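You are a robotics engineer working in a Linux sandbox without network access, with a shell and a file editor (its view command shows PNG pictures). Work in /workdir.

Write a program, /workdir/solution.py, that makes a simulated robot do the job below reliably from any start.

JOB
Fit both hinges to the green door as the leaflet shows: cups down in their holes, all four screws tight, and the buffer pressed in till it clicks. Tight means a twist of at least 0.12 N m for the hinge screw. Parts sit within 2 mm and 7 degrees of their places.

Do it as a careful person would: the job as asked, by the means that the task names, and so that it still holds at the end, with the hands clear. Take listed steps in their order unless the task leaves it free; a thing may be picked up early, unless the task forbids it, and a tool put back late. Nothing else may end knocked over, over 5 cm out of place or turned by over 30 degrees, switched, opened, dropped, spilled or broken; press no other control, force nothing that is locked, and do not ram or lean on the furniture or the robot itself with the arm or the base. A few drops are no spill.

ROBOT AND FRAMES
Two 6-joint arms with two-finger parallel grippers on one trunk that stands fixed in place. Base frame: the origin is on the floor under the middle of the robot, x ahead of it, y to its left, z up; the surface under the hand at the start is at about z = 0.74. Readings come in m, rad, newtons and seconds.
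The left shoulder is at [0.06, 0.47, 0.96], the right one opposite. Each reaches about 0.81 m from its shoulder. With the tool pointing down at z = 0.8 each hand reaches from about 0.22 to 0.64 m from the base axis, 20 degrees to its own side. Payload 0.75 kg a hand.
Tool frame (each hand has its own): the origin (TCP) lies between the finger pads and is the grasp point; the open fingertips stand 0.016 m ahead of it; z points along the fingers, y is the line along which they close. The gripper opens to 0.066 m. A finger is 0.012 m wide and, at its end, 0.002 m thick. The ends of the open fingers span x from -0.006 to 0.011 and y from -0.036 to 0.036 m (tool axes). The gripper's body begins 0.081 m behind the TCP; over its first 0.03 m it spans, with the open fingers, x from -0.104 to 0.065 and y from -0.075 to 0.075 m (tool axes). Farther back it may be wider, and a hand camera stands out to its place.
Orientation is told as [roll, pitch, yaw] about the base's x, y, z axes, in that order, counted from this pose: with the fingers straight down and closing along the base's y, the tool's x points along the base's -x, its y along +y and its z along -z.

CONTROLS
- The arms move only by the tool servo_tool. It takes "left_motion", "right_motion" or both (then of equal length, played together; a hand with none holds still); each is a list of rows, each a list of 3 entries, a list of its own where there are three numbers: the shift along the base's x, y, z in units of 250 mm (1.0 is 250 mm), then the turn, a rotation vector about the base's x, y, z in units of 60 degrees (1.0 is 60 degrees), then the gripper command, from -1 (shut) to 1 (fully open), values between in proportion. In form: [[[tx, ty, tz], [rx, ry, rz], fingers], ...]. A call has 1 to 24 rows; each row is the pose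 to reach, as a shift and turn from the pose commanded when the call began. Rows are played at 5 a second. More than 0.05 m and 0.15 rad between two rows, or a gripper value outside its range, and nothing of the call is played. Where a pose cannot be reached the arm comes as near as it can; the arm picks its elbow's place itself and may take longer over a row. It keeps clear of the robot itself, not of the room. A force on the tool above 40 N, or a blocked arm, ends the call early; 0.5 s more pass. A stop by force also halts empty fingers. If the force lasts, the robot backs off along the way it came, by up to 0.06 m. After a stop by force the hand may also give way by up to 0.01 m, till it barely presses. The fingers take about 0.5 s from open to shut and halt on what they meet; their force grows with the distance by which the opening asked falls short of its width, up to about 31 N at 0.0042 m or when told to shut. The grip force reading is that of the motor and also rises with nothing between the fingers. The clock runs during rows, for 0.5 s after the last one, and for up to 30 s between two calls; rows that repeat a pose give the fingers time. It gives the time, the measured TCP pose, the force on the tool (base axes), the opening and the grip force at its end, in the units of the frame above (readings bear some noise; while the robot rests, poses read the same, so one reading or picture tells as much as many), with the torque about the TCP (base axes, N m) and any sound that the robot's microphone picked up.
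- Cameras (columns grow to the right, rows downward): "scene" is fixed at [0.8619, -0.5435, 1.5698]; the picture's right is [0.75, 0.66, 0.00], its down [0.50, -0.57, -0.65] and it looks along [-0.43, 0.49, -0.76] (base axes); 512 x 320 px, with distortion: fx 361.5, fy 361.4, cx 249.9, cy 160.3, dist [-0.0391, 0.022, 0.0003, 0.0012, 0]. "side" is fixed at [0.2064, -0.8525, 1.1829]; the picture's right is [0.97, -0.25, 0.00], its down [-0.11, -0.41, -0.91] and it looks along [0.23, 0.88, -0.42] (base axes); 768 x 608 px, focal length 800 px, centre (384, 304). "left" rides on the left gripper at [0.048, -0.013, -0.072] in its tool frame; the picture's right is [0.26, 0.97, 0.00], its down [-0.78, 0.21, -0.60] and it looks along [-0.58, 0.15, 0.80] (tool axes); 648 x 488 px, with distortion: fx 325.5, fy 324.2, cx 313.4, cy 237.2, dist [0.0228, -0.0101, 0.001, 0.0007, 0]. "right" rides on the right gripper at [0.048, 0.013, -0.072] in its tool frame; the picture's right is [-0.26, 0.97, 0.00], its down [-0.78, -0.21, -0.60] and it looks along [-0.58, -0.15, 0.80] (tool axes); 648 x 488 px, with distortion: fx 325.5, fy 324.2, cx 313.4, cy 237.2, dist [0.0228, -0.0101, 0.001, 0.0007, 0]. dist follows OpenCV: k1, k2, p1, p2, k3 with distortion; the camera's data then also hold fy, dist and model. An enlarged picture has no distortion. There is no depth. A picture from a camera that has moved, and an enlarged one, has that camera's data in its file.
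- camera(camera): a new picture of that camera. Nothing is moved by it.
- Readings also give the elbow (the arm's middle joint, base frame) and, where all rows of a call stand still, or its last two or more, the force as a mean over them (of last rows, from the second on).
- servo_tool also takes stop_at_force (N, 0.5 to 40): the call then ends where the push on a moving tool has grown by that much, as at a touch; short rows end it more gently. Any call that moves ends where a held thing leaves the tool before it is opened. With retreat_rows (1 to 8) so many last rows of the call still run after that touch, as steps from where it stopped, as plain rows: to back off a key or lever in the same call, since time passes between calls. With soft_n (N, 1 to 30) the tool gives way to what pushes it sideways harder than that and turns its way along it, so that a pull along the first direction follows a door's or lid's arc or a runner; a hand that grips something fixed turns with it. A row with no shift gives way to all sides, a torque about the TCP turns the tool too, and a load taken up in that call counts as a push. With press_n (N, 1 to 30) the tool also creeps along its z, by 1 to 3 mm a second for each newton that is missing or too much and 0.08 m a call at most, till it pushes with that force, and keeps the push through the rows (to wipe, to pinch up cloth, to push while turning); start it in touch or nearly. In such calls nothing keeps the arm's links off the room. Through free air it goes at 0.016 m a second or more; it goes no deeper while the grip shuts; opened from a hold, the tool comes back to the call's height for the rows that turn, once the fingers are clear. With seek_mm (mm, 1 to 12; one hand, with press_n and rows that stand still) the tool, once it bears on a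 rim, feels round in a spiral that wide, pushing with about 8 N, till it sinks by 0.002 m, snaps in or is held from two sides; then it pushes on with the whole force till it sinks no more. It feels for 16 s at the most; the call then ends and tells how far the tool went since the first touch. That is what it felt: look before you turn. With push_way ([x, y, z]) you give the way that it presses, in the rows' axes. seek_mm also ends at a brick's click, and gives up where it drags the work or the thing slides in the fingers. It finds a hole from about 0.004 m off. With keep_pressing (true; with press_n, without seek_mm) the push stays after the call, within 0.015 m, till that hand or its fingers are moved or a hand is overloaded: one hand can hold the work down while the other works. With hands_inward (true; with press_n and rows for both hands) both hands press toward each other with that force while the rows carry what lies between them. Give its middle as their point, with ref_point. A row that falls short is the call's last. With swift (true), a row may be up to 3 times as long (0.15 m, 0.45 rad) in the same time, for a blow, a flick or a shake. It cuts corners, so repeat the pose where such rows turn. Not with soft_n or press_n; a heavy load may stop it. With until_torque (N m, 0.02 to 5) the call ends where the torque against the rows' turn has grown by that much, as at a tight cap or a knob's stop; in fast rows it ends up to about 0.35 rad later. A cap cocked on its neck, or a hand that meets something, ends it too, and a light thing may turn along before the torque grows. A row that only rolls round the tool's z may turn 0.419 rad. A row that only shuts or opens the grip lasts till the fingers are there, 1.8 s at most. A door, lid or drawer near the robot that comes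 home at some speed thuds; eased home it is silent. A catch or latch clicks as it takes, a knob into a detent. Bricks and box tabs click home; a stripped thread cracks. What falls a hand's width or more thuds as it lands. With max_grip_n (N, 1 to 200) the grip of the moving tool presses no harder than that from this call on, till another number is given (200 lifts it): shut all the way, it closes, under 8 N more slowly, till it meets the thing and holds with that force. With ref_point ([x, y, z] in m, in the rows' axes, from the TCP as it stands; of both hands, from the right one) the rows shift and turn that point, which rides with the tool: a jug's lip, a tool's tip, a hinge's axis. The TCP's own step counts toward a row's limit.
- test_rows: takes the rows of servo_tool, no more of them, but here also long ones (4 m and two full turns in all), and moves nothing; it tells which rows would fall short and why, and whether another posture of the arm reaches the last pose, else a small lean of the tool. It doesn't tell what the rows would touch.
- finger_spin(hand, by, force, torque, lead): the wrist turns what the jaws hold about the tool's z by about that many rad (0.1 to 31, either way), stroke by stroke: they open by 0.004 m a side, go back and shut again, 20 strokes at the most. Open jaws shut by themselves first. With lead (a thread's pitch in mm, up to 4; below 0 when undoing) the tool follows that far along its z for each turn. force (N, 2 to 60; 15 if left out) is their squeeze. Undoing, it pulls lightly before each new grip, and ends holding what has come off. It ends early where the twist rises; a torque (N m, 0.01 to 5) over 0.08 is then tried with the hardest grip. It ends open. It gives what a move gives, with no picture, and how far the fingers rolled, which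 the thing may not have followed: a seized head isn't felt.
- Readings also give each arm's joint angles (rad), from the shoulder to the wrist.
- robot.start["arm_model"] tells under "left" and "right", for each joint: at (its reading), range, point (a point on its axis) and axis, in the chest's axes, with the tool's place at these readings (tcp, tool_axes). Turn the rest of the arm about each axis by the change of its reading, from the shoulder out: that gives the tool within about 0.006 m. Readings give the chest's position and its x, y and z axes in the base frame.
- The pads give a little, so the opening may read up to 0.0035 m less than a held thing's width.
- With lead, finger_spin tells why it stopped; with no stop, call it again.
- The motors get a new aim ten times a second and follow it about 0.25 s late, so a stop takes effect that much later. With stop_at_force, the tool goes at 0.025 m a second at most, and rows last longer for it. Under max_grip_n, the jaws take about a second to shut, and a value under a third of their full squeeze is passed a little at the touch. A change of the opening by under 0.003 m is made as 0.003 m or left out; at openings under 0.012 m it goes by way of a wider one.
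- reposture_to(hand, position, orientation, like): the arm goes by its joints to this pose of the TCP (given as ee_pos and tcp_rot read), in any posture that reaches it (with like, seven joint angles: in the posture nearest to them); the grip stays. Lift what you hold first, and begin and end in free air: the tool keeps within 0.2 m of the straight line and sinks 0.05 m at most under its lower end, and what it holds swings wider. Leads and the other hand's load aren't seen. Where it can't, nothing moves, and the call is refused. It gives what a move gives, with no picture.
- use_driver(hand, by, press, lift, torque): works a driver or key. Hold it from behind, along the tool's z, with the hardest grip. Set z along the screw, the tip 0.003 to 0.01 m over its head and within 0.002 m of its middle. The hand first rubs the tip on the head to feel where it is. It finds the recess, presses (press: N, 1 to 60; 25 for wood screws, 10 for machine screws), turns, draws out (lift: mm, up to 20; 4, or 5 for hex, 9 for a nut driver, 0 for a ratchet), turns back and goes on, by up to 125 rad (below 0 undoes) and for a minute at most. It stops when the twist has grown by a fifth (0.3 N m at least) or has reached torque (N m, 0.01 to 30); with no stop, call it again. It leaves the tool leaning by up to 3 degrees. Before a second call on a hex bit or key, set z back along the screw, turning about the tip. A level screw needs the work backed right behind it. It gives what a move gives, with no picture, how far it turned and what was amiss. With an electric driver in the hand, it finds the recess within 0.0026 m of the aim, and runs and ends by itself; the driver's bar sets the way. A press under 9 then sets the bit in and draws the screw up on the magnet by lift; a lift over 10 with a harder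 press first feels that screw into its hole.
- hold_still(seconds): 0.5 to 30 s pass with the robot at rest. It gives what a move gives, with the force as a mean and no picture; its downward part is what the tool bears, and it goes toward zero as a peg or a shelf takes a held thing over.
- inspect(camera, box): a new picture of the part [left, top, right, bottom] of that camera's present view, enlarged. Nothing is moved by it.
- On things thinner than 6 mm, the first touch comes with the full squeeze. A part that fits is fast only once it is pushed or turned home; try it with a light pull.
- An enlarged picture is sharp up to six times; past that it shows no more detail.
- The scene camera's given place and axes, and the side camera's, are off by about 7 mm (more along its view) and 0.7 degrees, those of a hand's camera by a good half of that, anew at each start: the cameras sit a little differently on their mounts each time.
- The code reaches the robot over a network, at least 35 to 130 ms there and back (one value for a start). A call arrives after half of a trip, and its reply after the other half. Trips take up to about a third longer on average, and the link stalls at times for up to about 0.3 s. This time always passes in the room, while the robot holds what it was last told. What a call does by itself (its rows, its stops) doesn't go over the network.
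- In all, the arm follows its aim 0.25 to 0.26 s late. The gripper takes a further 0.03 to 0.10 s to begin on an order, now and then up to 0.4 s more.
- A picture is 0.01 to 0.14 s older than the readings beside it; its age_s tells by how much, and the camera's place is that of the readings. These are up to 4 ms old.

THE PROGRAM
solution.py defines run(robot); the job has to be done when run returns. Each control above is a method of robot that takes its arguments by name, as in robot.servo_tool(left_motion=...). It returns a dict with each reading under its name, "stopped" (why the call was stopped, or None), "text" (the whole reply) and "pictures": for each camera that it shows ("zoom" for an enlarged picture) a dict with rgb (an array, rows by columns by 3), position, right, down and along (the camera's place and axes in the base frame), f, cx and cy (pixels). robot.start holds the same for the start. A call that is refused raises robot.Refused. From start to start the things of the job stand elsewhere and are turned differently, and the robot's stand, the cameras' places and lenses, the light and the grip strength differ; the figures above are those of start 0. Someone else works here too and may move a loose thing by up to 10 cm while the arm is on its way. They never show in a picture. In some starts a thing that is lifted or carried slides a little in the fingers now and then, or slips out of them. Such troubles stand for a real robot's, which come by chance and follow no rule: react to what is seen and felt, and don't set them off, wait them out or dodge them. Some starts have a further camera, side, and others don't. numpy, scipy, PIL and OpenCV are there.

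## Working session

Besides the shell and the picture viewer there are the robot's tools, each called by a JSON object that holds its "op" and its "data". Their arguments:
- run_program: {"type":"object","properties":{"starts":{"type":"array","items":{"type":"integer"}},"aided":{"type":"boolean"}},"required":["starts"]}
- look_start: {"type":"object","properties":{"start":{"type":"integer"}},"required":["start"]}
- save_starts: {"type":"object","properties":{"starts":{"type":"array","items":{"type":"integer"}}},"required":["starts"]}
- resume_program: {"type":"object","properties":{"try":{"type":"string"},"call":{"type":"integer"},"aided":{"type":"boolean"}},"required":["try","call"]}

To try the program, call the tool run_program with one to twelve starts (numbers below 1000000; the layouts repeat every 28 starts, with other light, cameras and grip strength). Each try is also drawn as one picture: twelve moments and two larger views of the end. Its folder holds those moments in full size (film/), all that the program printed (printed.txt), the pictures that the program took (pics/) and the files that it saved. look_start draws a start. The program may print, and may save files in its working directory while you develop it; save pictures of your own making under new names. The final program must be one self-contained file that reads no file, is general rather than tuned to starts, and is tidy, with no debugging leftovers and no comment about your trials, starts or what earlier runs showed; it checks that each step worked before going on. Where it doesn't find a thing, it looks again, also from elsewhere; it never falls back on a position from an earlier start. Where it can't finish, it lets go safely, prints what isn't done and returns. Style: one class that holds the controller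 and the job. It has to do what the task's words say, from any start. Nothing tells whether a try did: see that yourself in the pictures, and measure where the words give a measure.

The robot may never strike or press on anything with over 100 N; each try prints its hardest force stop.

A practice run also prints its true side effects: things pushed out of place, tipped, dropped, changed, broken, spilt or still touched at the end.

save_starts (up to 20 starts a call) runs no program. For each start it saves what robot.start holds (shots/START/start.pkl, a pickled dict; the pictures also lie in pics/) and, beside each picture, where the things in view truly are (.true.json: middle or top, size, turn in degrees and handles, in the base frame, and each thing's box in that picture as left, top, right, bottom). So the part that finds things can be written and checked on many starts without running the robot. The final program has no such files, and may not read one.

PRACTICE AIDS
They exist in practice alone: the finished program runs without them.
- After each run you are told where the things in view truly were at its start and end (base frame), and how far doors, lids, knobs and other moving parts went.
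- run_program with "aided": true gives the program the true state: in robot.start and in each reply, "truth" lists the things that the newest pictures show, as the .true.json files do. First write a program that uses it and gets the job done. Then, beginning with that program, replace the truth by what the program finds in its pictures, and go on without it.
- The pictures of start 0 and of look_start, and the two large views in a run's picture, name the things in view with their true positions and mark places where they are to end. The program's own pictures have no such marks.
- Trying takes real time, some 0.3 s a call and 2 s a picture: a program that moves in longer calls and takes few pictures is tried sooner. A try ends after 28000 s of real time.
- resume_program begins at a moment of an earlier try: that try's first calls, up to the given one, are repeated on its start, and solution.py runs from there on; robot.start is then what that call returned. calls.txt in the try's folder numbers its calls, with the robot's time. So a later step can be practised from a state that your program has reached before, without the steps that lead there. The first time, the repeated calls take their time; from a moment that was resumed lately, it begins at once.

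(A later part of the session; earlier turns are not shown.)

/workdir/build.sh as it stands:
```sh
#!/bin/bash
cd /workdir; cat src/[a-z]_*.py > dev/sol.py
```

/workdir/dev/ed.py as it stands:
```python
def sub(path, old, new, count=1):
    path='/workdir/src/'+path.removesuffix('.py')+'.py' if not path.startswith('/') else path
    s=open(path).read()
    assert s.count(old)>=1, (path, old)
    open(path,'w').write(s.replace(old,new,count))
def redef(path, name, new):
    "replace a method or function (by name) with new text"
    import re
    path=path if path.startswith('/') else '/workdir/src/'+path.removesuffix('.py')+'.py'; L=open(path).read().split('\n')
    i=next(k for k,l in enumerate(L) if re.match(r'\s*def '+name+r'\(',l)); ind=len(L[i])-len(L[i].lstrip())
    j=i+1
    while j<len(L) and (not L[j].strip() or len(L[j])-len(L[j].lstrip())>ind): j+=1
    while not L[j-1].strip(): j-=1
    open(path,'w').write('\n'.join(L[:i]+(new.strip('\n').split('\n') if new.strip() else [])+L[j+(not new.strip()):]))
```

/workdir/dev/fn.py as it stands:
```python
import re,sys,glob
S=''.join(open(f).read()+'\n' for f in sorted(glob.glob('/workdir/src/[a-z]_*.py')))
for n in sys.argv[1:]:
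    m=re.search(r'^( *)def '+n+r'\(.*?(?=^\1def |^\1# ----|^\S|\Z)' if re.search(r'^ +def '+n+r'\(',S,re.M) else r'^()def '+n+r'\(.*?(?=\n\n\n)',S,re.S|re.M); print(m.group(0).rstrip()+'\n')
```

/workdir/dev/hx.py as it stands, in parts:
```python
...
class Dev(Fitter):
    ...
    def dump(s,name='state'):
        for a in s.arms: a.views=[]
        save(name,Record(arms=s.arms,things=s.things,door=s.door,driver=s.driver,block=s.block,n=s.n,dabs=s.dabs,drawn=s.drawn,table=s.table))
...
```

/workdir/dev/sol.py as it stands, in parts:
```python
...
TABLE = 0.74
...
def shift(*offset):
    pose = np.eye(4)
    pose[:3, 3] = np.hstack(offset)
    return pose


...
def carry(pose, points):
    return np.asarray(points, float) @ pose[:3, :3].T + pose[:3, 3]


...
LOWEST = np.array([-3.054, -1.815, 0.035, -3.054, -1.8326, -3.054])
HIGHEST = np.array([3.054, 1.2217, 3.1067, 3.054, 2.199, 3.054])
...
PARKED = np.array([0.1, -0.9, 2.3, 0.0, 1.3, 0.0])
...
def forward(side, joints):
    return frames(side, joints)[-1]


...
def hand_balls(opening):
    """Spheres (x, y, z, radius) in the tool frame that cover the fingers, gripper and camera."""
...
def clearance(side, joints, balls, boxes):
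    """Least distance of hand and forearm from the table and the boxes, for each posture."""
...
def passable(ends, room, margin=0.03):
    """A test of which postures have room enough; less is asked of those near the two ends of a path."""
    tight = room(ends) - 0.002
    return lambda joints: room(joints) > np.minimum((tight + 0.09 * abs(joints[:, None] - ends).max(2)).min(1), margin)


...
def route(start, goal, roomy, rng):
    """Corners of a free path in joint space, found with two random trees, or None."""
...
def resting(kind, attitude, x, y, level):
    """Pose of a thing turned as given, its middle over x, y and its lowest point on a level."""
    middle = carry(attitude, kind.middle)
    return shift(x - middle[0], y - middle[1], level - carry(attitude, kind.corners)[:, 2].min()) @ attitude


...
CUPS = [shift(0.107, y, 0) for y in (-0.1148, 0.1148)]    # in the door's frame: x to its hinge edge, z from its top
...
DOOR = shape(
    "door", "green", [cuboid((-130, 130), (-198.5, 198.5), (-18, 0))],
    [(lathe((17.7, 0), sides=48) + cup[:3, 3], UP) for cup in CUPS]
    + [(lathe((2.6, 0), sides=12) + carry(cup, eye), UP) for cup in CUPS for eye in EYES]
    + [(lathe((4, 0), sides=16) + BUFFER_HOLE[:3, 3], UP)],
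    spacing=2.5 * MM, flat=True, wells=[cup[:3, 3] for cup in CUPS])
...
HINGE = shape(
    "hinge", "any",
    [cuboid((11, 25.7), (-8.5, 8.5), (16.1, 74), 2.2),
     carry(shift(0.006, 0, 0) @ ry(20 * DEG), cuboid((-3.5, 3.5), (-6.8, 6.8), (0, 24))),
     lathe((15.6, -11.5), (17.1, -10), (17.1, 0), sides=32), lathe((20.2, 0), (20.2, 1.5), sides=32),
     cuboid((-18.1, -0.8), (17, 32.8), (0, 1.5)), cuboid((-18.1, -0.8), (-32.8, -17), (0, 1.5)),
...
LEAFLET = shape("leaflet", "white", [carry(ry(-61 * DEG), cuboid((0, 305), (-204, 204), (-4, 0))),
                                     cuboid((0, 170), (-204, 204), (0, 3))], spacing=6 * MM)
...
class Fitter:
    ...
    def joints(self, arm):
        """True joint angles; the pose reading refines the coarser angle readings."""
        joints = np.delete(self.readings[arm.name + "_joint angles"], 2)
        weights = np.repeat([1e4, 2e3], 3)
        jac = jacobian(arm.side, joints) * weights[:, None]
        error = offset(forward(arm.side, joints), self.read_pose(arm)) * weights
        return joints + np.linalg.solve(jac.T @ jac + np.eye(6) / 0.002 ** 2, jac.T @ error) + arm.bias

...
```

View /workdir/runs/075_start1060/film.png

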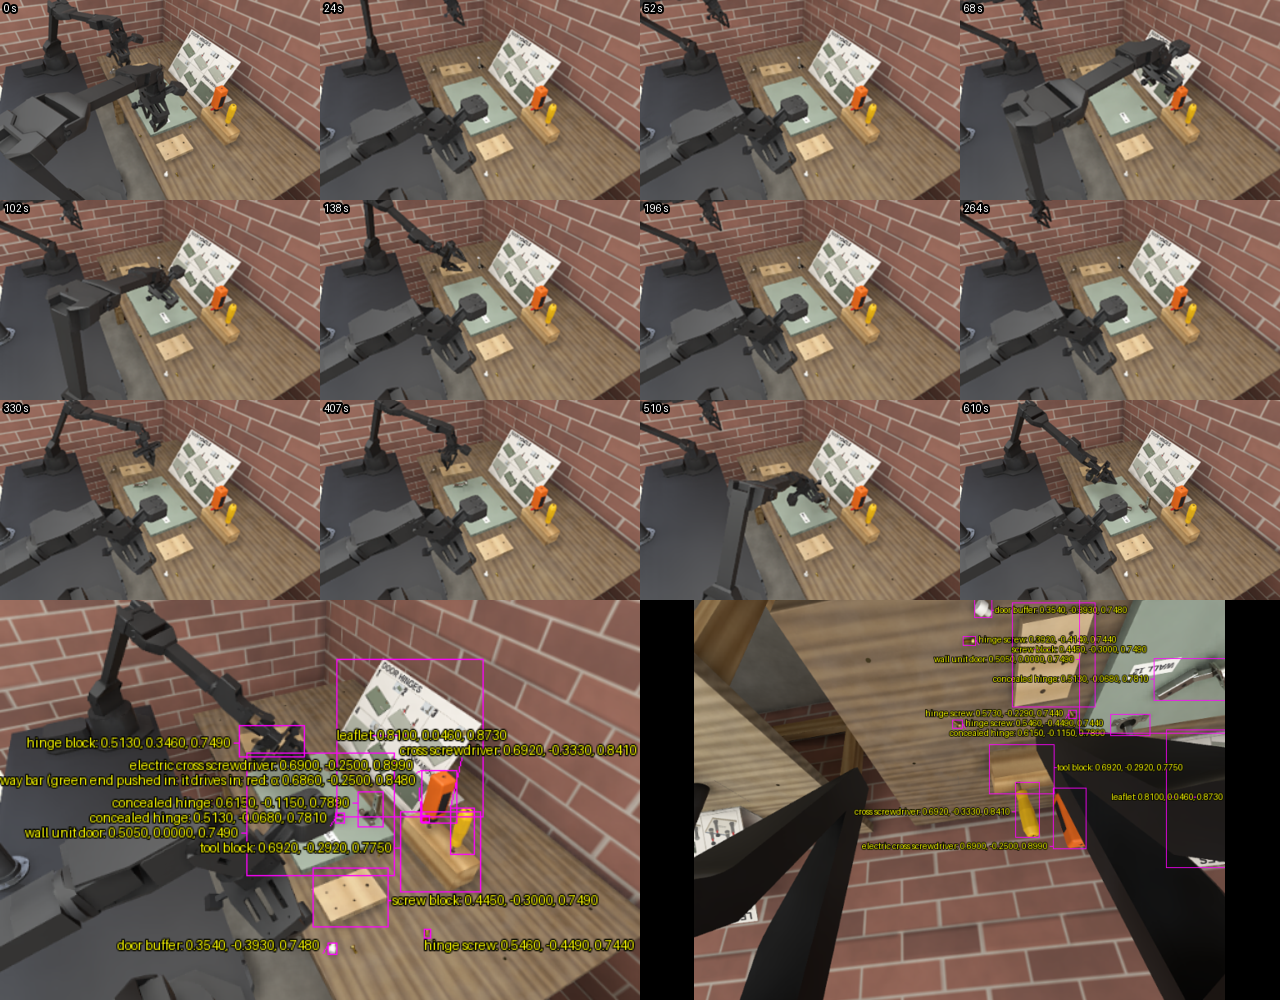

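```bash
cd /workdir && python dev/fn.py passable route clearance shortfall hand_balls paced safer attempt recover work run 2>&1; grep -n "not found again" -B28 -A6 dev/sol.py | sed -n 1,70p
```

```text
def passable(ends, room, margin=0.03):
    """A test of which postures have room enough; less is asked of those near the two ends of a path."""
    tight = room(ends) - 0.002
    return lambda joints: room(joints) > np.minimum((tight + 0.09 * abs(joints[:, None] - ends).max(2)).min(1), margin)

def route(start, goal, roomy, rng):
    """Corners of a free path in joint space, found with two random trees, or None."""
    def free(a, b):
        return roomy(between(a, b, 0.02)).all()

    def branch(tree, i):
        return [] if i < 0 else branch(tree, tree[i][1]) + [tree[i][0]]

    if free(start, goal):
        return [start, goal]
    trees = [[(start, -1)], [(goal, -1)]]
    for count in range(1200):
        scatter = rng.normal(0, 0.15 + count / 1000, 6) * [0.5, 1, 1, 1, 1, 1] - [0, 0.15, 0.1, 0, 0, 0]
        new = corner(start + (goal - start) * rng.random() + scatter)
        for second, tree in enumerate(trees[::1 - 2 * (count % 2)]):
            i = np.argmin(norm([node - new for node, _ in tree], axis=1))
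            step = new - tree[i][0]
            new = new if second else corner(tree[i][0] + step * min(1, 0.6 / abs(step).max()))
            if not free(tree[i][0], new):
                break
            tree.append((new, i))
        else:
            path = branch(trees[0], len(trees[0]) - 1) + branch(trees[1], len(trees[1]) - 1)[-2::-1]
            corners = [0]
            while corners[-1] < len(path) - 1:
                i = corners[-1]
                corners.append(next(j for j in range(len(path) - 1, i, -1) if j == i + 1 or free(path[i], path[j])))
            return [path[i] for i in corners]
    return None

def clearance(side, joints, balls, boxes):
    """Least distance of hand and forearm from the table and the boxes, for each posture."""
    poses = frames(side, joints)
    forearm = np.array([[0, 0, z, 0.036] for z in np.arange(0.04, 0.29, 0.04)])
    points = np.concatenate([spread(poses[5], balls), spread(poses[2], forearm)], -2)
    radii = np.r_[balls[:, 3], forearm[:, 3]]
    distance = points[..., 2] - TABLE
    for pose, half in BODY + boxes:
        close = ((points - pose[:3, 3]) ** 2).sum(-1) < (norm(half) + 0.08) ** 2
        distance[close] = np.minimum(distance[close], box_distance(points[close], pose, half))
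    return (distance - radii).min(-1)

def shortfall(value, easy, least):
    """Cost that is zero above easy, one at least and infinite below it."""
    return np.where(value < least, np.inf, (np.maximum(easy - value, 0) / (easy - least)) ** 2)

def hand_balls(opening):
    """Spheres (x, y, z, radius) in the tool frame that cover the fingers, gripper and camera."""
    balls = [[tip + (root - tip) * f, s * (opening / 2 + 0.001 + 0.016 * f), 0.015 - 0.069 * f, 0.0002 + 0.0145 * f]
             for s in (1, -1) for tip, root in ((-0.001, -0.02), (0.008, 0.021))
             for f in (0, 0.07, 0.15, 0.25, 0.38, 0.52, 0.68, 0.85, 1)]
    balls += [[x, s * (opening / 2 + 0.017), -0.069, 0.019] for x in (-0.01, 0.01) for s in (1, -1)]
    balls += [[x, y, -0.09, 0.023] for x in (-0.007, 0.007) for y in np.linspace(-0.064, 0.064, 8)]
    balls += [[0.052, y, -0.086, 0.021] for y in (-0.013, 0.013)]
    balls += [[x, y, z, 0.024] for x, z in ((-0.098, -0.117), (-0.076, -0.128), (-0.052, -0.128))
              for y in (-0.01, 0.01)]
    return np.array(balls + [[-0.008, 0, -0.118, 0.035], [0, 0, -0.155, 0.037], [0, 0, -0.195, 0.039]])

def paced(side, corners, balls, room):
    """Postures, one a row, along a path: slow where there is little room, and resting at its corners."""
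    rows = []
    for a, b in zip(corners, corners[1:]):
        path = np.vstack([a, between(a, b, 0.01)])
        sweeps = norm(np.diff(spread(forward(side, path), balls), axis=0), axis=2).max(1)
        allowed = np.clip(0.6 * minimum_filter1d(room(path[1:]), 15), 0.015, 0.07)
        times = np.cumsum(np.maximum(sweeps / allowed, abs(np.diff(path, axis=0)).max(1) / 0.09))
        rows += [*path[1 + np.searchsorted(times, np.arange(1, times[-1]))], b, b]
    return rows[:-1]

def safer(corners, roomy, risk, rng):
    """A free path with its corners moved about, by trial, until little risk is run along it."""
    def cost(*stops):
        return sum(risk(between(a, b, 0.08)).mean() * norm(b - a) for a, b in zip(stops, stops[1:]))

    corners = list(corners)
    while len(corners) < 5:
        i = norm(np.diff(corners, axis=0), axis=1).argmax()
        path = between(*corners[i:i + 2], 0.02)
        off_middle, awkward = abs(np.linspace(-1, 1, len(path))), norm(corner(path) - path, axis=1)
        corners.insert(i + 1, path[np.argmin(off_middle + 50 * awkward)])
    for count in range(60):
        i = 1 + count % (len(corners) - 2)
        before, here, after = corners[i - 1:i + 2]
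        steps = rng.normal(0, [0.4, 0.6, 0.8, 1.5, 1, 1.5], (24, 6))
        steps += rng.normal(0.5, 1, (24, 2)) @ [before - here, after - here]
        trials = corner(here + steps * rng.choice([0.03, 0.07, 0.15, 0.3], (24, 1)))
        for trial in sorted([here, *trials[roomy(trials)]], key=lambda trial: cost(before, trial, after))[:4]:
            if trial is here or roomy(np.vstack([between(before, trial, 0.02), between(trial, after, 0.02)])).all():
                corners[i] = trial
                break
    return corners

    def attempt(self, method, *arguments):
        """Try a step and return whether it worked; if not, say why and get the hands clear."""
        try:
            method(*arguments)
            return True
        except (RuntimeError, ValueError) as trouble:
            print("  trouble:", trouble)
            for arm in self.arms:
                if not arm.parked:
                    with suppress(RuntimeError):
                        self.rise(arm, DRAW if arm.held is self.driver else 0.03)
            return False

Traceback (most recent call last):
  File "/workdir/dev/fn.py", line 4, in <module>
    m=re.search(r'^( *)def '+n+r'\(.*?(?=^\1def |^\1# ----|^\S|\Z)' if re.search(r'^ +def '+n+r'\(',S,re.M) else r'^()def '+n+r'\(.*?(?=\n\n\n)',S,re.S|re.M); print(m.group(0).rstrip()+'\n')
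                                                                                                                                                                     ^^^^^^^
AttributeError: 'NoneType' object has no attribute 'group'
1602-        self.surveyed = True
1603-        for arm in self.arms:
1604-            arm.views = []
1605-
1606-    def find_again(self, thing):
1607-        """Search ever wider round the place where a thing was last known to be, and then all over the table."""
1608-        thing.lost = True
1609-        if self.in_block(thing):
1610-            thing.pose = shift(self.block.pose[:3, 3]) @ rz(heading(thing.pose))
1611-            with suppress(RuntimeError):
1612-                return self.find_driver([])
1613-        known, last, refuted = thing.pose, carry(thing.pose, thing.kind.middle), []
1614-        last[2] = self.level(last[:2]) + thing.kind.size / 7
1615-        for attempt in range(10 if thing.searches < SEARCHES else 0):
1616-            place = last + np.r_[self.rng.normal(0, 0.03 * attempt, 2), 0] if attempt < 6 else self.somewhere()
1617-            with suppress(RuntimeError):
1618-                arm = self.look_from_above(place, chance=min(attempt / 2, 2), but=thing)
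1619-                if attempt == 0 and self.examine(arm, thing, place) and self.confirm(thing):
1620-                    return
1621-                suspects = [(merit - norm(point - last) * (attempt < 6), point)
1622-                            for merit, point in self.suspects(thing.kind, [self.picture(arm)], thing)
1623-                            if sum(norm(point - other) < 0.02 for other in refuted) < 2]
1624-                for _, point in sorted(suspects, key=lambda suspect: -suspect[0])[:3]:
1625-                    if self.examine(arm, thing, point) and self.confirm(thing, 0.7):
1626-                        return
1627-                    refuted.append(point)
1628-            thing.pose = known
1629-        thing.searches += 1
1630:        raise RuntimeError(f"a {thing.kind.name} is not found again")
1631-
1632-    def somewhere(self):
1633-        """A place on the table, taken at random."""
1634-        return carry(self.door.pose, self.rng.uniform([-0.15, -0.5, -BOARD], [0.2, 0.5, -BOARD]))
1635-
1636-    def move_door(self, pose):
--
1689-
1690-    def fit_hole(self, picture, others):
1691-        """Correct the door's pose by a close view of the buffer's hole; returns whether enough of it was seen."""
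1692-        hole = self.door.pose @ BUFFER_HOLE
1693-        fits = [track(picture, HOLE, shift(aside) @ hole, [1e-4, 1e-4, 1e-4, 0.003, 0.003, 1e-5], (2.5, 1.5, 1, 0.6),
1694-                      others=others) for aside in search(0.003, 0.006)]
1695-        fit = max(fits, key=lambda fit: fit.count)
1696-        found = fit.count >= 30 and fit.score > 0.8
1697-        if found:
1698-            self.move_door(shift((fit.pose - hole)[:3, 3]) @ self.door.pose)
1699-        return found
1700-
1701-    def find_door(self):
1702-        """Find the door afresh from above."""
1703-        for attempt in range(3):
1704-            pictures = []
1705-            for arm in self.arms:
1706-                cost, joints = self.viewpoint(arm, self.door.pose[:3, 3], 0.42, (15, 30, 45), chance=attempt)
1707-                if np.isfinite(cost) and not arm.held:
1708-                    self.travel(arm, joints)
1709-                    pictures.append(self.picture(arm))
1710-            score, pose = stamp(pictures, "green", *face((-0.13, -0.1985, BOARD), (0.13, 0.1985, BOARD)),
1711-                                heading(self.door.pose) + np.arange(-45, 46, 3) * DEG)
1712-            if score > 0.25:
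1713-                self.move_door(pose @ shift(0, 0, BOARD))
1714-                if all([self.fit_door(picture, self.door.pose[:3, 3], 3.0) for picture in pictures]):
1715-                    self.door.lost = False
1716-                    return
1717:        raise RuntimeError("the door is not found again")
1718-
1719-    # ---- choosing grips
1720-
1721-    def grip_costs(self, thing, poses, lift, boxes, least=0.003, part=slice(None)):
1722-        """Postures and costs, by arm, pose and grip, for taking or leaving a thing at some poses."""
```

```bash
cd /workdir && ls runs/075_start1060; grep -n "def " src/g_job.py src/e_look.py src/f_handle.py src/a_geometry.py | cut -c1-110
```

```text
calls.txt
film
film.png
pics
printed.txt
solution.py
src/g_job.py:3:    def plan_touch(self, place, way=0 * UP, hook=False):
src/g_job.py:15:    def touch(self, place, way=0 * UP, hook=False):
src/g_job.py:23:    def in_the_way(self, way):
src/g_job.py:27:        def struck(points):
src/g_job.py:35:    def choose_push(self, misfit):
src/g_job.py:50:    def slide_door(self, misfit):
src/g_job.py:74:    def clear_away(self, thing):
src/g_job.py:83:    def draw_door_near(self):
src/g_job.py:87:    def reachable(self, thing, far, removed, gripped, least):
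src/g_job.py:97:    def make_room(self, thing):
src/g_job.py:121:    def hoe(self, thing, hinge):
src/g_job.py:142:    def push_door_back(self):
src/g_job.py:150:    def seated(self, hinge, cup, chance=0):
src/g_job.py:169:    def hinge_fits(self, cup):
src/g_job.py:174:    def screws_in(self, cup):
src/g_job.py:177:    def fit_hinge(self, cup):
src/g_job.py:191:    def feel_for_cup(self, arm, cup):
src/g_job.py:195:        def goal(aside):
src/g_job.py:220:    def hangs_level(self, arm):
src/g_job.py:227:    def close_up(self, arm, hole):
src/g_job.py:232:    def tip_over(self, arm, hole, level=None):
src/g_job.py:250:    def eye_over(self, hole):
src/g_job.py:256:    def stand(self, kind, hole):
src/g_job.py:280:    def feel_for_mouth(self, arm, hole, seat):
src/g_job.py:282:        def goal(aside):
src/g_job.py:318:    def stands(self, arm, thing):
src/g_job.py:339:    def look_again(self, thing):
src/g_job.py:355:    def aim_bit(self, arm, screw):
src/g_job.py:372:    def drive(self, hole):
src/g_job.py:377:        def goal(height):
src/g_job.py:421:    def free_bit(self, arm):
src/g_job.py:433:    def press_buffer(self):
src/g_job.py:453:    def stow_driver(self):
src/g_job.py:481:    def stowed(self):
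src/g_job.py:486:    def next_part(self, kind, seat):
src/g_job.py:492:    def fitted(self, *kinds):
src/g_job.py:496:    def part_in(self, seat):
src/g_job.py:500:    def pending(self):
src/g_job.py:530:    def attempt(self, method, *arguments):
src/g_job.py:543:    def run(self):
src/g_job.py:555:    def finish(self):
src/g_job.py:568:def run(robot):
src/e_look.py:3:    def snapshot(self, camera, box):
src/e_look.py:8:    def picture(self, arm, point=None, size=None):
src/e_look.py:27:    def overview(self):
src/e_look.py:33:    def place_picture(self, arm, picture):
src/e_look.py:39:    def viewpoint(self, arm, point, distance, tilts, azimuths=circle(12), roll=None, chance=0
src/e_look.py:53:    def look_from_above(self, point, tilts=(10, 0, 25, 40, 55), closest=0.22, **options):
src/e_look.py:64:    def add_view(self, arm, point, distance, tilts, azimuths, roll):
src/e_look.py:70:    def calibrate(self, passes):
src/e_look.py:86:            def door(x):
src/e_look.py:89:            def misses(x):
src/e_look.py:108:    def first_sight(self):
src/e_look.py:122:    def level(self, points, margin=0.0):
src/e_look.py:133:    def gap(self, kind, pose):
src/e_look.py:139:    def ground(self, picture, kind, pose):
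src/e_look.py:144:    def suspects(self, kind, pictures, but=None):
src/e_look.py:163:    def on_table(self, points):
src/e_look.py:173:    def follow_edges(self, picture, thing, kind, pose, doubt, windows):
src/e_look.py:182:    def best_fit(self, picture, thing, poses, loose=1.0):
src/e_look.py:190:        def fits(poses, tilt, height):
src/e_look.py:195:        def merit(fit):
src/e_look.py:201:        def rested(poses):
src/e_look.py:215:    def refine(self, picture, thing):
src/e_look.py:227:    def examine(self, arm, thing, point, again=False):
src/e_look.py:234:        def unknown(pose):
src/e_look.py:259:    def confirm(self, thing, sure=0.55):
src/e_look.py:267:    def find(self, kind, count):
src/e_look.py:288:    def on_door(self, point):
src/e_look.py:291:    def views(self):
src/e_look.py:294:    def find_furniture(self, overview):
src/e_look.py:309:    def spot_driver(self, views):
src/e_look.py:319:    def align_furniture(self):
src/e_look.py:330:    def find_driver(self, views):
src/e_look.py:348:    def find_block(self, picture, pose):
src/e_look.py:355:    def survey(self):
src/e_look.py:383:    def find_again(self, thing):
src/e_look.py:409:    def somewhere(self):
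src/e_look.py:413:    def move_door(self, pose):
src/e_look.py:421:    def fit_door(self, picture, point, loose=1.0, screens=(), level=None):
src/e_look.py:444:    def fit_flange(self, picture, hinge, door, loose, play, others):
src/e_look.py:446:        def best(poses, windows):
src/e_look.py:467:    def fit_hole(self, picture, others):
src/e_look.py:478:    def find_door(self):
src/f_handle.py:3:    def grip_costs(self, thing, poses, lift, boxes, least=0.003, part=slice(None)):
src/f_handle.py:15:    def free_places(self, thing, attitude=None):
src/f_handle.py:28:    def prospects(self, thing, targets, lift):
src/f_handle.py:47:    def choose_grip(self, thing, from_grip):
src/f_handle.py:65:    def choose_pose(self, arm, poses, lift, extra=0.0):
src/f_handle.py:72:    def lift(self, thing):
src/f_handle.py:78:    def in_block(self, thing):
src/f_handle.py:81:    def holder(self, thing):
src/f_handle.py:84:    def take(self, thing, from_grip):
src/f_handle.py:122:    def lift_off(self, arm):
src/f_handle.py:131:    def draw_out(self, arm):
src/f_handle.py:147:    def check_hold(self, arm, picture=None):
src/f_handle.py:189:    def let_go(self, arm):
src/f_handle.py:198:    def look_at(self, arm, thing):
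src/f_handle.py:209:    def set_down(self, arm, places, extra=0.0):
src/f_handle.py:237:    def set_aside(self, arm):
src/f_handle.py:248:    def carry_to(self, arm, joints):
src/f_handle.py:256:    def bring(self, thing, targets, lift, radius=0):
src/f_handle.py:279:    def prepare(self, thing):
src/f_handle.py:287:    def vantage(self, arm, posture, place, radius):
src/f_handle.py:304:    def sight_door(self, arm, place, radius):
src/a_geometry.py:29:def shift(*offset):
src/a_geometry.py:35:def turn(*vector):
src/a_geometry.py:41:def rx(angle):
src/a_geometry.py:45:def ry(angle):
src/a_geometry.py:49:def rz(angle):
src/a_geometry.py:53:def twist(x):
src/a_geometry.py:58:def untwist(pose):
src/a_geometry.py:62:def carry(pose, points):
src/a_geometry.py:66:def offset(a, b, point=(0, 0, 0)):
src/a_geometry.py:71:def heading(pose):
src/a_geometry.py:75:def angle_between(a, b):
src/a_geometry.py:80:def circle(count):
src/a_geometry.py:84:def box_distance(points, pose, half):
src/a_geometry.py:110:def senses(side):
src/a_geometry.py:114:def frames(side, joints):
src/a_geometry.py:130:def forward(side, joints):
src/a_geometry.py:134:def jacobian(side, joints, point=(0, 0, 0), link=5):
src/a_geometry.py:141:def gravity(side, joints, load):
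src/a_geometry.py:147:def nearest(side, tool, joints):
src/a_geometry.py:156:def inverse(side, tools):
src/a_geometry.py:176:def shortfall(value, easy, least):
src/a_geometry.py:181:def hand_balls(opening):
src/a_geometry.py:194:def spread(poses, balls):
src/a_geometry.py:198:def clearance(side, joints, balls, boxes):
src/a_geometry.py:211:def between(a, b, step):
src/a_geometry.py:222:def paced(side, corners, balls, room):
src/a_geometry.py:234:def passable(ends, room, margin=0.03):
src/a_geometry.py:240:def corner(joints):
src/a_geometry.py:248:def route(start, goal, roomy, rng):
src/a_geometry.py:250:    def free(a, b):
src/a_geometry.py:253:    def branch(tree, i):
src/a_geometry.py:279:def safer(corners, roomy, risk, rng):
src/a_geometry.py:281:    def cost(*stops):
```

```bash
cd /workdir && sed -n 88,175p src/a_geometry.py; sed -n 205,247p src/a_geometry.py; sed -n 498,569p src/g_job.py; python dev/fn.py look_from_above viewpoint carry_to
```

```text
# -------------------------------------------------------------------------------------- arms

SIDES = {"left": 1, "right": -1}
SHOULDER = np.array([0.06, 0.47, 0.96])
ELBOW, FOREARM, HAND = np.array([0.05955, 0.0, 0.3]), 0.3, 0.1997
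ELBOW_SET = np.arctan2(ELBOW[0], ELBOW[2])
LOWEST = np.array([-3.054, -1.815, 0.035, -3.054, -1.8326, -3.054])
HIGHEST = np.array([3.054, 1.2217, 3.1067, 3.054, 2.199, 3.054])
JOINT_AXES = (2, 1, 1, 2, 1, 2)
MASSES = ((0.8, (0.02, 0, 0.2)), (0.32, (0, 0, 0.1)), (0.41, (0, 0, 0.05)),
          (0.12, (0, 0, 0.05)), (0.6, (-0.015, 0, -0.095)))
GIVE = np.array([3, 3.05, 2.8, 5, 5, 5]) * 1e-3          # rad per N m at each joint
PARKED = np.array([0.1, -0.9, 2.3, 0.0, 1.3, 0.0])
DOWN = ry(np.pi)                                         # the tool with its fingers down
CAMERA = {"left": twist([-0.5439, -0.4187, 1.2643, 0.04828, -0.01277, -0.07266]),
          "right": twist([-0.4485, -0.5827, 1.7593, 0.04824, 0.01277, -0.07203])}
OPEN, PAD = 0.066, 0.0035                                # widest opening; pads' middle in x
BODY = [(shift(-0.03, 0, 0.805), np.array([0.22, 0.66, 0.035]))] + [
    (shift(0.06, y, 0.9), np.array([0.08, 0.08, 0.1])) for y in (-0.47, 0.47)]


def senses(side):
    return np.array([-side, 1, 1, -side, 1, -side])


def frames(side, joints):
    """Poses of the six links for any stack of joint angles; the last one is the tool."""
    angles = np.asarray(joints) * senses(side)
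    origins = (SHOULDER * [1, side, 1], 0 * UP, ELBOW, 0.2 * UP, 0.1 * UP, HAND * UP)
    pose, poses = np.eye(4), []
    for j, (axis, origin) in enumerate(zip(JOINT_AXES, origins)):
        link = np.tile(shift(origin), angles.shape[:-1] + (1, 1))
        a, b = (axis + 1) % 3, (axis + 2) % 3
        link[..., a, a] = link[..., b, b] = np.cos(angles[..., j])
        link[..., b, a] = np.sin(angles[..., j])
        link[..., a, b] = -link[..., b, a]
        pose = pose @ link
        poses.append(pose)
    return poses


def forward(side, joints):
    return frames(side, joints)[-1]


def jacobian(side, joints, point=(0, 0, 0), link=5):
    poses = np.array(frames(side, joints))
    axes = poses[range(6), :3, JOINT_AXES] * senses(side)[:, None]
    axes[link + 1:] = 0
    return np.hstack([np.cross(axes, carry(poses[link], point) - poses[:, :3, 3]), axes]).T


def gravity(side, joints, load):
    """Torque of the arm's own weight and its load about each joint."""
    masses = [*enumerate(MASSES, 1), (5, (load, (0, 0, 0)))]
    return sum(-9.81 * m * jacobian(side, joints, at, link)[2] for link, (m, at) in masses)


def nearest(side, tool, joints):
    """Joint angles for a tool pose close to the given ones."""
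    for _ in range(6):
        jac = jacobian(side, joints)
        error = offset(forward(side, joints), tool)
        joints = joints + np.linalg.solve(jac.T @ jac + 1e-6 * np.eye(6), jac.T @ error)
    return joints


def inverse(side, tools):
    """Both wrist postures for a stack of tool poses, and how awkward each one is."""
    x, y, z = np.moveaxis(tools[..., :3, 3] - HAND * tools[..., :3, 2] - SHOULDER * [1, side, 1], -1, 0)
    upper, waist = norm(ELBOW), np.arctan2(y, x)
    bend = np.arccos(np.clip((x * x + y * y + z * z - upper ** 2 - FOREARM ** 2) / (2 * upper * FOREARM), -1, 1))
    lift = np.arctan2(np.hypot(x, y), z) - np.arctan2(FOREARM * np.sin(bend), upper + FOREARM * np.cos(bend))
    c, s, cp, sp = np.cos(waist), np.sin(waist), np.cos(lift + bend), np.sin(lift + bend)
    forearm = np.stack([c * cp, s * cp, -sp, -s, c, 0 * c, c * sp, s * sp, cp], -1).reshape(x.shape + (3, 3))
    m = forearm @ tools[..., :3, :3]
    joints = np.array([np.stack([waist, lift - ELBOW_SET, bend + ELBOW_SET,
                                 np.arctan2(k * m[..., 1, 2], k * m[..., 0, 2]),
                                 k * np.arccos(np.clip(m[..., 2, 2], -1, 1)),
                                 np.arctan2(k * m[..., 2, 1], -k * m[..., 2, 0])], -1)
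                       for k in (1, -1)]) * senses(side)
    room = (np.minimum(joints - LOWEST, HIGHEST - joints) + [0, 0.1, 1, 0, 0, 0]).min(-1)
    strain = (shortfall(bend, 1.0, 0.4) * 2 + shortfall(np.pi - bend, 0.9, 0.5)
              + shortfall(room, 0.4, 0.14) + shortfall(abs(joints[..., 4]), 0.5, 0.22))
    return joints, strain


    for pose, half in BODY + boxes:
        close = ((points - pose[:3, 3]) ** 2).sum(-1) < (norm(half) + 0.08) ** 2
        distance[close] = np.minimum(distance[close], box_distance(points[close], pose, half))
    return (distance - radii).min(-1)


def between(a, b, step):
    """Postures on the way from a to b; while the wrist is nearly straight, only its pitch moves."""
    pitch = np.linspace(a[4], b[4], 100)
    progress = np.r_[0, np.cumsum(np.clip(abs(pitch[1:]) - 0.11, 1e-4, 0.15))]
    path = a + np.outer(progress / progress[-1], b - a)
    path[:, 4] = pitch
    length = np.r_[0, np.cumsum(abs(np.diff(path, axis=0)).max(1) + 1e-9)]
    marks = np.linspace(0, length[-1], int(length[-1] / step) + 2)[1:]
    return np.array([np.interp(marks, length, angles) for angles in path.T]).T


def paced(side, corners, balls, room):
    """Postures, one a row, along a path: slow where there is little room, and resting at its corners."""
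    rows = []
    for a, b in zip(corners, corners[1:]):
        path = np.vstack([a, between(a, b, 0.01)])
        sweeps = norm(np.diff(spread(forward(side, path), balls), axis=0), axis=2).max(1)
        allowed = np.clip(0.6 * minimum_filter1d(room(path[1:]), 15), 0.015, 0.07)
        times = np.cumsum(np.maximum(sweeps / allowed, abs(np.diff(path, axis=0)).max(1) / 0.09))
        rows += [*path[1 + np.searchsorted(times, np.arange(1, times[-1]))], b, b]
    return rows[:-1]


def passable(ends, room, margin=0.03):
    """A test of which postures have room enough; less is asked of those near the two ends of a path."""
    tight = room(ends) - 0.002
    return lambda joints: room(joints) > np.minimum((tight + 0.09 * abs(joints[:, None] - ends).max(2)).min(1), margin)


def corner(joints):
    """Postures moved clear of the joints' limits, and of a straight elbow or wrist."""
    joints = np.clip(joints, LOWEST + 0.15, HIGHEST - 0.15)
    joints[..., 2] = np.clip(joints[..., 2], 0.6, 2.75)
    joints[..., 4] = np.copysign(np.maximum(abs(joints[..., 4]), 0.3), joints[..., 4])
    return joints


        return next((thing for thing in parts if norm((thing.seat - seat)[:2, 3]) < 0.005), None)

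    def pending(self):
        """What is still to be done, in order: each a description, a method and its arguments."""
        if not self.surveyed:
            return [("find the parts and the tools", self.survey)]
        looks = [("find the door", self.find_door)] * self.door.lost
        looks += [(f"see whether a {thing.kind.name} is in its hole", self.look_again, thing)
                  for thing in self.things if thing.lost and thing.seat is not None]
        work = [(f"fit hinge {i + 1}", self.fit_hinge, cup) for i, cup in enumerate(CUPS) if not self.hinge_fits(cup)]
        screws = [self.part_in(pilot) for pilot in PILOTS]
        steps = [(f"set screw {i + 1}", self.stand, SCREW, PILOTS[i]) for i in (2, 0, 3, 1) if not screws[i]]
        steps += [(f"tighten screw {i + 1}", self.drive, PILOTS[i])
                  for i in range(4) if screws[i] and not screws[i].fast]
        work += sorted(steps, key=lambda step: self.failures[step[0]] >= TRIES / 2)
        if work and overreach(self.door.pose) > (0.025 if self.part_in(CUPS[0]) else 0.011):
            work.insert(0, ("draw the door within reach", self.draw_door_near))
        for thing in self.things:
            x, y, _ = carry(inv(self.door.pose), thing.pose[:3, 3])
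            if work and thing.stranded and x > 0.05 and abs(y) < 0.25:
                work.insert(0, (f"get at a {thing.kind.name} by the door's far edge", self.make_room, thing))
        if not self.stowed():
            work.append(("put the driver back", self.stow_driver))
        if norm(self.drawn) > 0.04:
            work.append(("shift the door back", self.push_door_back))
        buffer = self.part_in(BUFFER_HOLE)
        if not buffer:
            work.append(("set the buffer", self.stand, BUFFER, BUFFER_HOLE))
        if not (buffer and buffer.fast):
            work.append(("press the buffer in", self.press_buffer))
        return looks + work

    def attempt(self, method, *arguments):
        """Try a step and return whether it worked; if not, say why and get the hands clear."""
        try:
            method(*arguments)
            return True
        except (RuntimeError, ValueError) as trouble:
            print("  trouble:", trouble)
            for arm in self.arms:
                if not arm.parked:
                    with suppress(RuntimeError):
                        self.rise(arm, DRAW if arm.held is self.driver else 0.03)
            return False

    def run(self):
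        """Do the first pending step again and again; a chore that keeps failing does not hold up the job."""
        chores = (self.stow_driver, self.make_room, self.push_door_back)
        for _ in range(STEPS):
            steps = [step for step in self.pending() if self.failures[step[0]] < TRIES or step[1] not in chores]
            if not steps or self.failures[steps[0][0]] == TRIES or self.readings["t"] > PATIENCE:
                break
            description, *step = steps[0]
            print(f"{self.readings['t']:.0f} s: {description}")
            self.failures[description] += not self.attempt(*step)
        self.finish()

    def finish(self):
        """Leave the table in order and the hands clear, and tell what is not done."""
        for _, method, *_ in self.pending():
            if method in (self.stow_driver, self.push_door_back):
                self.attempt(method)
        for arm in self.arms:
            if arm.held:
                self.attempt(self.set_aside, arm)
            self.attempt(self.park, arm)
        undone = [description for description, *_ in self.pending()]
        print("Not done: " + ", ".join(undone) if undone else "The hinges, their screws and the buffer are fitted.")


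def run(robot):
    Fitter(robot).run()
    def look_from_above(self, point, tilts=(10, 0, 25, 40, 55), closest=0.22, **options):
        """Bring the best placed camera over a point; returns its arm."""
        views = [(*self.viewpoint(arm, point, distance, tilts, **options), arm, extra)
                 for arm in self.arms if not arm.held
                 for distance, extra in ((closest, 0), (closest + 0.08, 0.4), (0.42, 1))]
        cost, joints, arm, _ = min(views, key=lambda view: view[0] + view[3] + 0.5 * view[2].parked)
        if not np.isfinite(cost):
            raise RuntimeError("a place cannot be seen from anywhere")
        self.travel(arm, joints)
        return arm

    def viewpoint(self, arm, point, distance, tilts, azimuths=circle(12), roll=None, chance=0.0, but=None):
        """Cost and posture of the best view of a point between the open fingertips; the first tilt is the best."""
        looks = np.array([shift(point) @ rz(a) @ ry(-t * DEG) @ DOWN for a in azimuths for t in tilts])
        extra = np.tile(abs(np.subtract(tilts, tilts[0])) / 30, len(azimuths)) + chance * self.rng.random(len(looks))
        lines = spread(looks, np.outer(np.arange(0.012, distance, 0.012), -UP))
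        for box in self.obstacles(but, self.unseen):
            extra += 2 * (box_distance(lines, *box).min(1) < 0.002)
        sight = inv(arm.mount @ arm.camera @ rx(7 * DEG) @ shift(0, 0, distance))
        tools = looks[:, None] @ np.array([rz(angle) @ sight for angle in circle(16)])
        joints, cost = self.postures(arm, tools[:, :, None], hand_balls(OPEN), self.obstacles(), (0.015, 0.04))
        cost += extra[:, None] + (0 if roll is None else 0.5 * abs(joints[:, :, 0, 5] - roll))
        best = np.unravel_index(cost.argmin(), cost.shape)
        return cost[best], joints[best][0]

    def carry_to(self, arm, joints):
        """Carry the held thing to a posture; returns whether it still sits in the fingers much as it did."""
        before = arm.grip.hold
        self.travel(arm, joints)
        self.check_hold(arm)
        change = offset(before, arm.grip.hold)
        return norm(change[:3]) < 0.006 and norm(change[3:]) < 8 * DEG
```

```bash
cd /workdir && cat > solution.py <<'EOF'
import pickle
def run(robot):
    for k,v in robot.start.items():
        if k not in ('pictures','truth','arm_model'): print(k,v)
    pickle.dump({k:v for k,v in robot.start.items() if k!='pictures'},open('start.pkl','wb'))
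EOF
```

```text
(no output)
```

{"op": "resume_program", "data": {"try": "075_start1060", "call": 200, "aided": true}}

```text
start 1060: the program ran to its end; ended at 610 s after 0 calls; force stops 0; side effects: none; picture: runs/076_start1060/film.png
truly, at the start (base frame, m): concealed hinge middle [0.682, 0.311, 0.783], turned 100.0 degrees; concealed hinge middle [0.38, 0.41, 0.762], turned -2.0 degrees; hinge screw middle [0.392, -0.414, 0.744], turned -137.0 degrees; hinge screw middle [0.546, -0.449, 0.744], turned -136.0 degrees; hinge screw middle [0.573, -0.229, 0.744], turned -149.0 degrees; hinge screw middle [0.333, -0.17, 0.744], turned 149.0 degrees; door buffer middle [0.354, -0.393, 0.748], turned 47.0 degrees; screw block middle [0.445, -0.3, 0.749], turned -90.0 degrees; wall unit door middle [0.505, 0.0, 0.749], turned -90.0 degrees; electric cross screwdriver middle [0.69, -0.25, 0.899], turned -90.0 degrees; cross screwdriver middle [0.692, -0.333, 0.841], turned -90.0 degrees; way bar (green end pushed in: it drives in; red: o middle [0.686, -0.25, 0.848], slid to 0.005 (shut -0.005, open 0.005); electric cross screwdriver shaft middle [0.691, -0.25, 0.795], turned to -0.0 degrees (shut 0.0, open 360.0); hinge block middle [0.513, 0.346, 0.749], turned -96.0 degrees; tool block middle [0.692, -0.292, 0.775], turned -90.0 degrees
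truly, at the end (base frame, m): concealed hinge middle [0.615, -0.115, 0.789], turned -90.0 degrees; concealed hinge middle [0.513, -0.068, 0.781], turned -138.0 degrees; hinge screw middle [0.392, -0.414, 0.744], turned -137.0 degrees; hinge screw middle [0.546, -0.449, 0.744], turned -136.0 degrees; hinge screw middle [0.573, -0.229, 0.744], turned -149.0 degrees; hinge screw middle [0.333, -0.17, 0.744], turned 149.0 degrees; door buffer middle [0.354, -0.393, 0.748], turned 47.0 degrees; wall unit door middle [0.505, 0.0, 0.749], turned -90.0 degrees; leaflet middle [0.81, 0.046, 0.873], turned -90.0 degrees; way bar (green end pushed in: it drives in; red: o middle [0.686, -0.25, 0.848], slid to 0.005 (shut -0.005, open 0.005); electric cross screwdriver middle [0.69, -0.25, 0.899], turned -90.0 degrees; electric cross screwdriver shaft middle [0.691, -0.25, 0.795], turned to -0.0 degrees (shut 0.0, open 360.0); screw block middle [0.445, -0.3, 0.749], turned -90.0 degrees; hinge block middle [0.513, 0.346, 0.749], turned -96.0 degrees; tool block middle [0.692, -0.292, 0.775], turned -90.0 degrees; cross screwdriver middle [0.692, -0.333, 0.841], turned -90.0 degrees
truly, parts that move: way bar (green end pushed in: it drives in; red: o slides from -5 (shut) to 5 (open) mm: 5 at the start, 5 to 5 on the way, 5 at the end; electric cross screwdriver shaft turns from 0 (shut) to 360 (open) degrees: -0 at the start, -0 to -0 on the way, -0 at the end
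stopped stopped in row 15 (left hand): the held thing left the tool; the commanded pose is now the measured one
text t: 609.5
left_ee_pos: [0.503, 0.0269, 0.8773]
left_tcp_rot: [-0.187, 0.931, 2.131]
left_wrist_force: [-1.7, 1.2, 1.9]
left_ft_torque: [-0.01, 0.01, -0.01]
left_width: 0.0
left_grip_force: 21.0
left_joint angles: [0.789, 0.616, 0.0, 1.581, 1.707, -0.007, 1.302]
left_elbow: [0.2158, 0.3128, 1.1699]
right_ee_pos: [0.2418, -0.4503, 1.0635]
right_tcp_rot: [-0.01, -0.435, 0.133]
right_wrist_force: [0.3, 0.7, 0.0]
right_ft_torque: [0.01, 0.01, 0.01]
right_width: 0.066
right_grip_force: 0.1
right_joint angles: [0.108, -0.895, 0.0, 2.295, 0.0, 1.307, -0.023]
right_elbow: [-0.1359, -0.4911, 1.1941]
left joints allow a turn about the tool's z of: [5.934, -2.967]
chest position: [0.0, -0.0, 0.9599]
chest axes: [[1.0, 0.0, 0.0], [0.0, 1.0, 0.0], [0.0, 0.0, 1.0]]
stopped in row 15 (left hand): the held thing left the tool; the commanded pose is now the measured one
t 609.5
left_ee_pos [0.503, 0.0269, 0.8773]
left_tcp_rot [-0.187, 0.931, 2.131]
left_wrist_force [-1.7, 1.2, 1.9]
left_ft_torque [-0.01, 0.01, -0.01]
left_width 0.0
left_grip_force 21.0
left_joint angles [0.789, 0.616, 0.0, 1.581, 1.707, -0.007, 1.302]
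left_elbow [0.2158, 0.3128, 1.1699]
right_ee_pos [0.2418, -0.4503, 1.0635]
right_tcp_rot [-0.01, -0.435, 0.133]
right_wrist_force [0.3, 0.7, 0.0]
right_ft_torque [0.01, 0.01, 0.01]
right_width 0.066
right_grip_force 0.1
right_joint angles [0.108, -0.895, 0.0, 2.295, 0.0, 1.307, -0.023]
right_elbow [-0.1359, -0.4911, 1.1941]
left joints allow a turn about the tool's z of [5.934, -2.967]
chest position [0.0, -0.0, 0.9599]
chest axes [[1.0, 0.0, 0.0], [0.0, 1.0, 0.0], [0.0, 0.0, 1.0]]
stopped in row 15 (left hand) the held thing left the tool; the commanded pose is now the measured one
```

```bash
cd /workdir && cp versions/v4.py solution.py
```

```text
(no output)
```

```bash
cd /workdir/dev && cat > t59.py <<'EOF'
from hx import *
q=np.array([0.789,0.616,1.581,1.707,-0.007,1.302]); side=1
door=shift(.505,0,.758)
boxes=[(door@p,h) for p,h in DOOR.boxes]+[(door@CUPS[0]@p,h) for p,h in HINGE.boxes]
L=shift(.74,.046,TABLE); boxes+=[(L@p,h) for p,h in LEAFLET.boxes]
balls=hand_balls(0)
room=lambda j: clearance(side,j,balls,boxes)
print('tool',forward(side,q)[:3].round(2),'room',room(q[None]))
for d in (-.11,-.05,.05,.11): print(d,room((q+[0,0,0,0,d,0])[None]))
for name,bx in (('no hinge',[]),('hinge below',[(resting(HINGE,np.eye(4),.503,.027,.758)@p,h) for p,h in HINGE.boxes])):
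    room=lambda j: clearance(side,j,balls,boxes+bx)
    print(name,[room((q+[0,0,0,0,d,0])[None]).round(4) for d in (-.11,-.05,0,.05,.11)])
    t0=time.time(); r=route(q,PARKED,passable(np.array([q,PARKED]),room),np.random.default_rng(0)); print(r is not None,time.time()-t0)
EOF
python t59.py
```

```text
tool [[ 0.32 -0.75  0.58  0.5 ]
 [-0.51 -0.65 -0.57  0.03]
 [ 0.8  -0.11 -0.59  0.88]] room [0.08]
-0.11 [0.08]
-0.05 [0.08]
0.05 [0.08]
0.11 [0.08]
no hinge [array([0.08]), array([0.08]), array([0.08]), array([0.08]), array([0.08])]
True 0.006495952606201172
hinge below [array([0.02]), array([0.02]), array([0.02]), array([0.03]), array([0.04])]
True 0.008409738540649414
```

```bash
cd /workdir/dev && cat >> t59.py <<'EOF'
T=forward(side,q); bad=0; n=0
for g in HINGE.grips[:110:3]:
    P=T@inv(g.tool); gap=carry(P,HINGE.corners)[:,2].min()-.758; P=shift(0,0,-gap)@P
    bx=[(P@p,h) for p,h in HINGE.boxes]
    room=lambda j: clearance(side,j,balls,boxes+bx)
    t0=time.time(); r=route(q,PARKED,passable(np.array([q,PARKED]),room),np.random.default_rng(0))
    n+=1; bad+=r is None
    if r is None: print('gap %.0f'%(gap*1e3),'axis z %.2f'%P[2,2],[round(1e3*room((q+[0,0,0,0,d,0])[None])[0]) for d in (-.11,-.05,0,.05,.11)],r is not None,'%.1fs'%(time.time()-t0))
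print(bad,n)
EOF
python t59.py | tail -20
```

```text
0.05 [0.08]
0.11 [0.08]
no hinge [array([0.08]), array([0.08]), array([0.08]), array([0.08]), array([0.08])]
True 0.005034446716308594
hinge below [array([0.02]), array([0.02]), array([0.02]), array([0.03]), array([0.04])]
True 0.009045600891113281
gap 47 axis z 0.99 [24, 21, 22, 25, 29] False 6.2s
gap 47 axis z 0.65 [24, 22, 24, 26, 30] False 6.6s
gap 98 axis z -0.98 [23, 20, 21, 23, 27] False 7.1s
gap 38 axis z 0.85 [22, 15, 15, 18, 23] False 6.4s
gap 44 axis z 0.99 [25, 21, 22, 25, 29] False 6.7s
gap 39 axis z 0.94 [21, 15, 15, 18, 23] False 6.7s
gap 48 axis z 0.97 [27, 23, 25, 27, 31] False 6.7s
gap 98 axis z -0.93 [17, 13, 15, 18, 21] False 6.9s
gap 42 axis z 0.93 [23, 18, 20, 23, 27] False 6.7s
gap 41 axis z 0.98 [24, 19, 19, 21, 27] False 6.6s
gap 46 axis z 0.77 [26, 21, 23, 25, 30] False 6.2s
gap 45 axis z 0.98 [27, 22, 23, 26, 30] False 6.2s
gap 46 axis z 0.93 [26, 22, 24, 27, 31] False 6.4s
13 37
```

```bash
cd /workdir && grep -n "passable\|route(" src/*.py && cat > tmp/e1.py <<'EOF'
import sys; sys.path.insert(0,'/workdir/dev')
from ed import sub
sub('a_geometry', '''def passable(ends, room, margin=0.03):
    """A test of which postures have room enough; less is asked of those near the two ends of a path."""
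    tight = room(ends) - 0.002
    return lambda joints: room(joints) > np.minimum((tight + 0.09 * abs(joints[:, None] - ends).max(2)).min(1), margin)
''', '''def passable(ends, room, slack=0.0, margin=0.03):
    """A test of which postures have room enough; less is asked of those near the two ends of a path.

    Within slack (rad) of the start, no room has to be gained and a little may be lost.
    """
    tight = room(ends) - [0.002 + 0.06 * slack ** 2, 0.002]

    def roomy(joints):
        away = np.maximum(abs(joints[:, None] - ends).max(2) - [slack, 0], 0)
        return room(joints) > np.minimum((tight + 0.09 * away).min(1), margin)
    return roomy
''')
sub('d_motion', '''            roomy = passable(np.array([self.joints(arm), goal]), room)
            corners = route(self.joints(arm), goal, roomy, self.rng)
            if corners is None:
                raise RuntimeError(f"the {arm.name} arm finds no free way")
''', '''            for slack in (0, 0.2, 0.5):
                roomy = passable(np.array([self.joints(arm), goal]), room, slack)
                corners = route(self.joints(arm), goal, roomy, self.rng)
                if corners:
                    break
            else:
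                raise RuntimeError(f"the {arm.name} arm finds no free way")
''')
EOF
python tmp/e1.py && ./build.sh && awk 'length>120' dev/sol.py; cd dev && cat > t60.py <<'EOF'
from hx import *
import sys
side=1; door=shift(.505,0,.758)
boxes=[(door@p,h) for p,h in DOOR.boxes]+[(door@CUPS[0]@p,h) for p,h in HINGE.boxes]
L=shift(.74,.046,TABLE); boxes+=[(L@p,h) for p,h in LEAFLET.boxes]
balls=hand_balls(0); rng=np.random.default_rng(int(sys.argv[1])); res=[]
base=lambda j: clearance(side,j,balls,boxes)
t0=time.time()
while time.time()-t0<100:
    q=np.array([0.789,0.616,1.581,1.707,-0.007,1.302])+rng.normal(0,[.15,.15,.3,1,.06,1]); 
    if (q<LOWEST+.15).any() or (q>HIGHEST-.15).any(): continue
    T=forward(side,q); g=HINGE.grips[rng.integers(110)]
    P=T@inv(g.tool); gap=carry(P,HINGE.corners)[:,2].min()-.758
    if not 0.01<gap<.07 or base(q[None])[0]<.02: continue
    P=shift(0,0,-gap)@P; bx=[(P@p,h) for p,h in HINGE.boxes]
    room=lambda j: clearance(side,j,balls,boxes+bx)
    for s in (0,.2,.5):
        if route(q,PARKED,passable(np.array([q,PARKED]),room,s),rng): break
    else: s=9
    res.append(s)
from collections import Counter; print(Counter(res))
EOF
nproc; for i in 1 2 3 4; do OMP_NUM_THREADS=1 python t60.py $i & done; wait
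```

```text
src/a_geometry.py:234:def passable(ends, room, margin=0.03):
src/a_geometry.py:248:def route(start, goal, roomy, rng):
src/d_motion.py:158:            roomy = passable(np.array([self.joints(arm), goal]), room)
src/d_motion.py:159:            corners = route(self.joints(arm), goal, roomy, self.rng)
2
Counter({0: 76, 0.2: 5})
Counter({0: 58, 0.2: 6})
Counter({0: 72, 0.2: 6})
Counter({0: 57, 0.2: 7})
```

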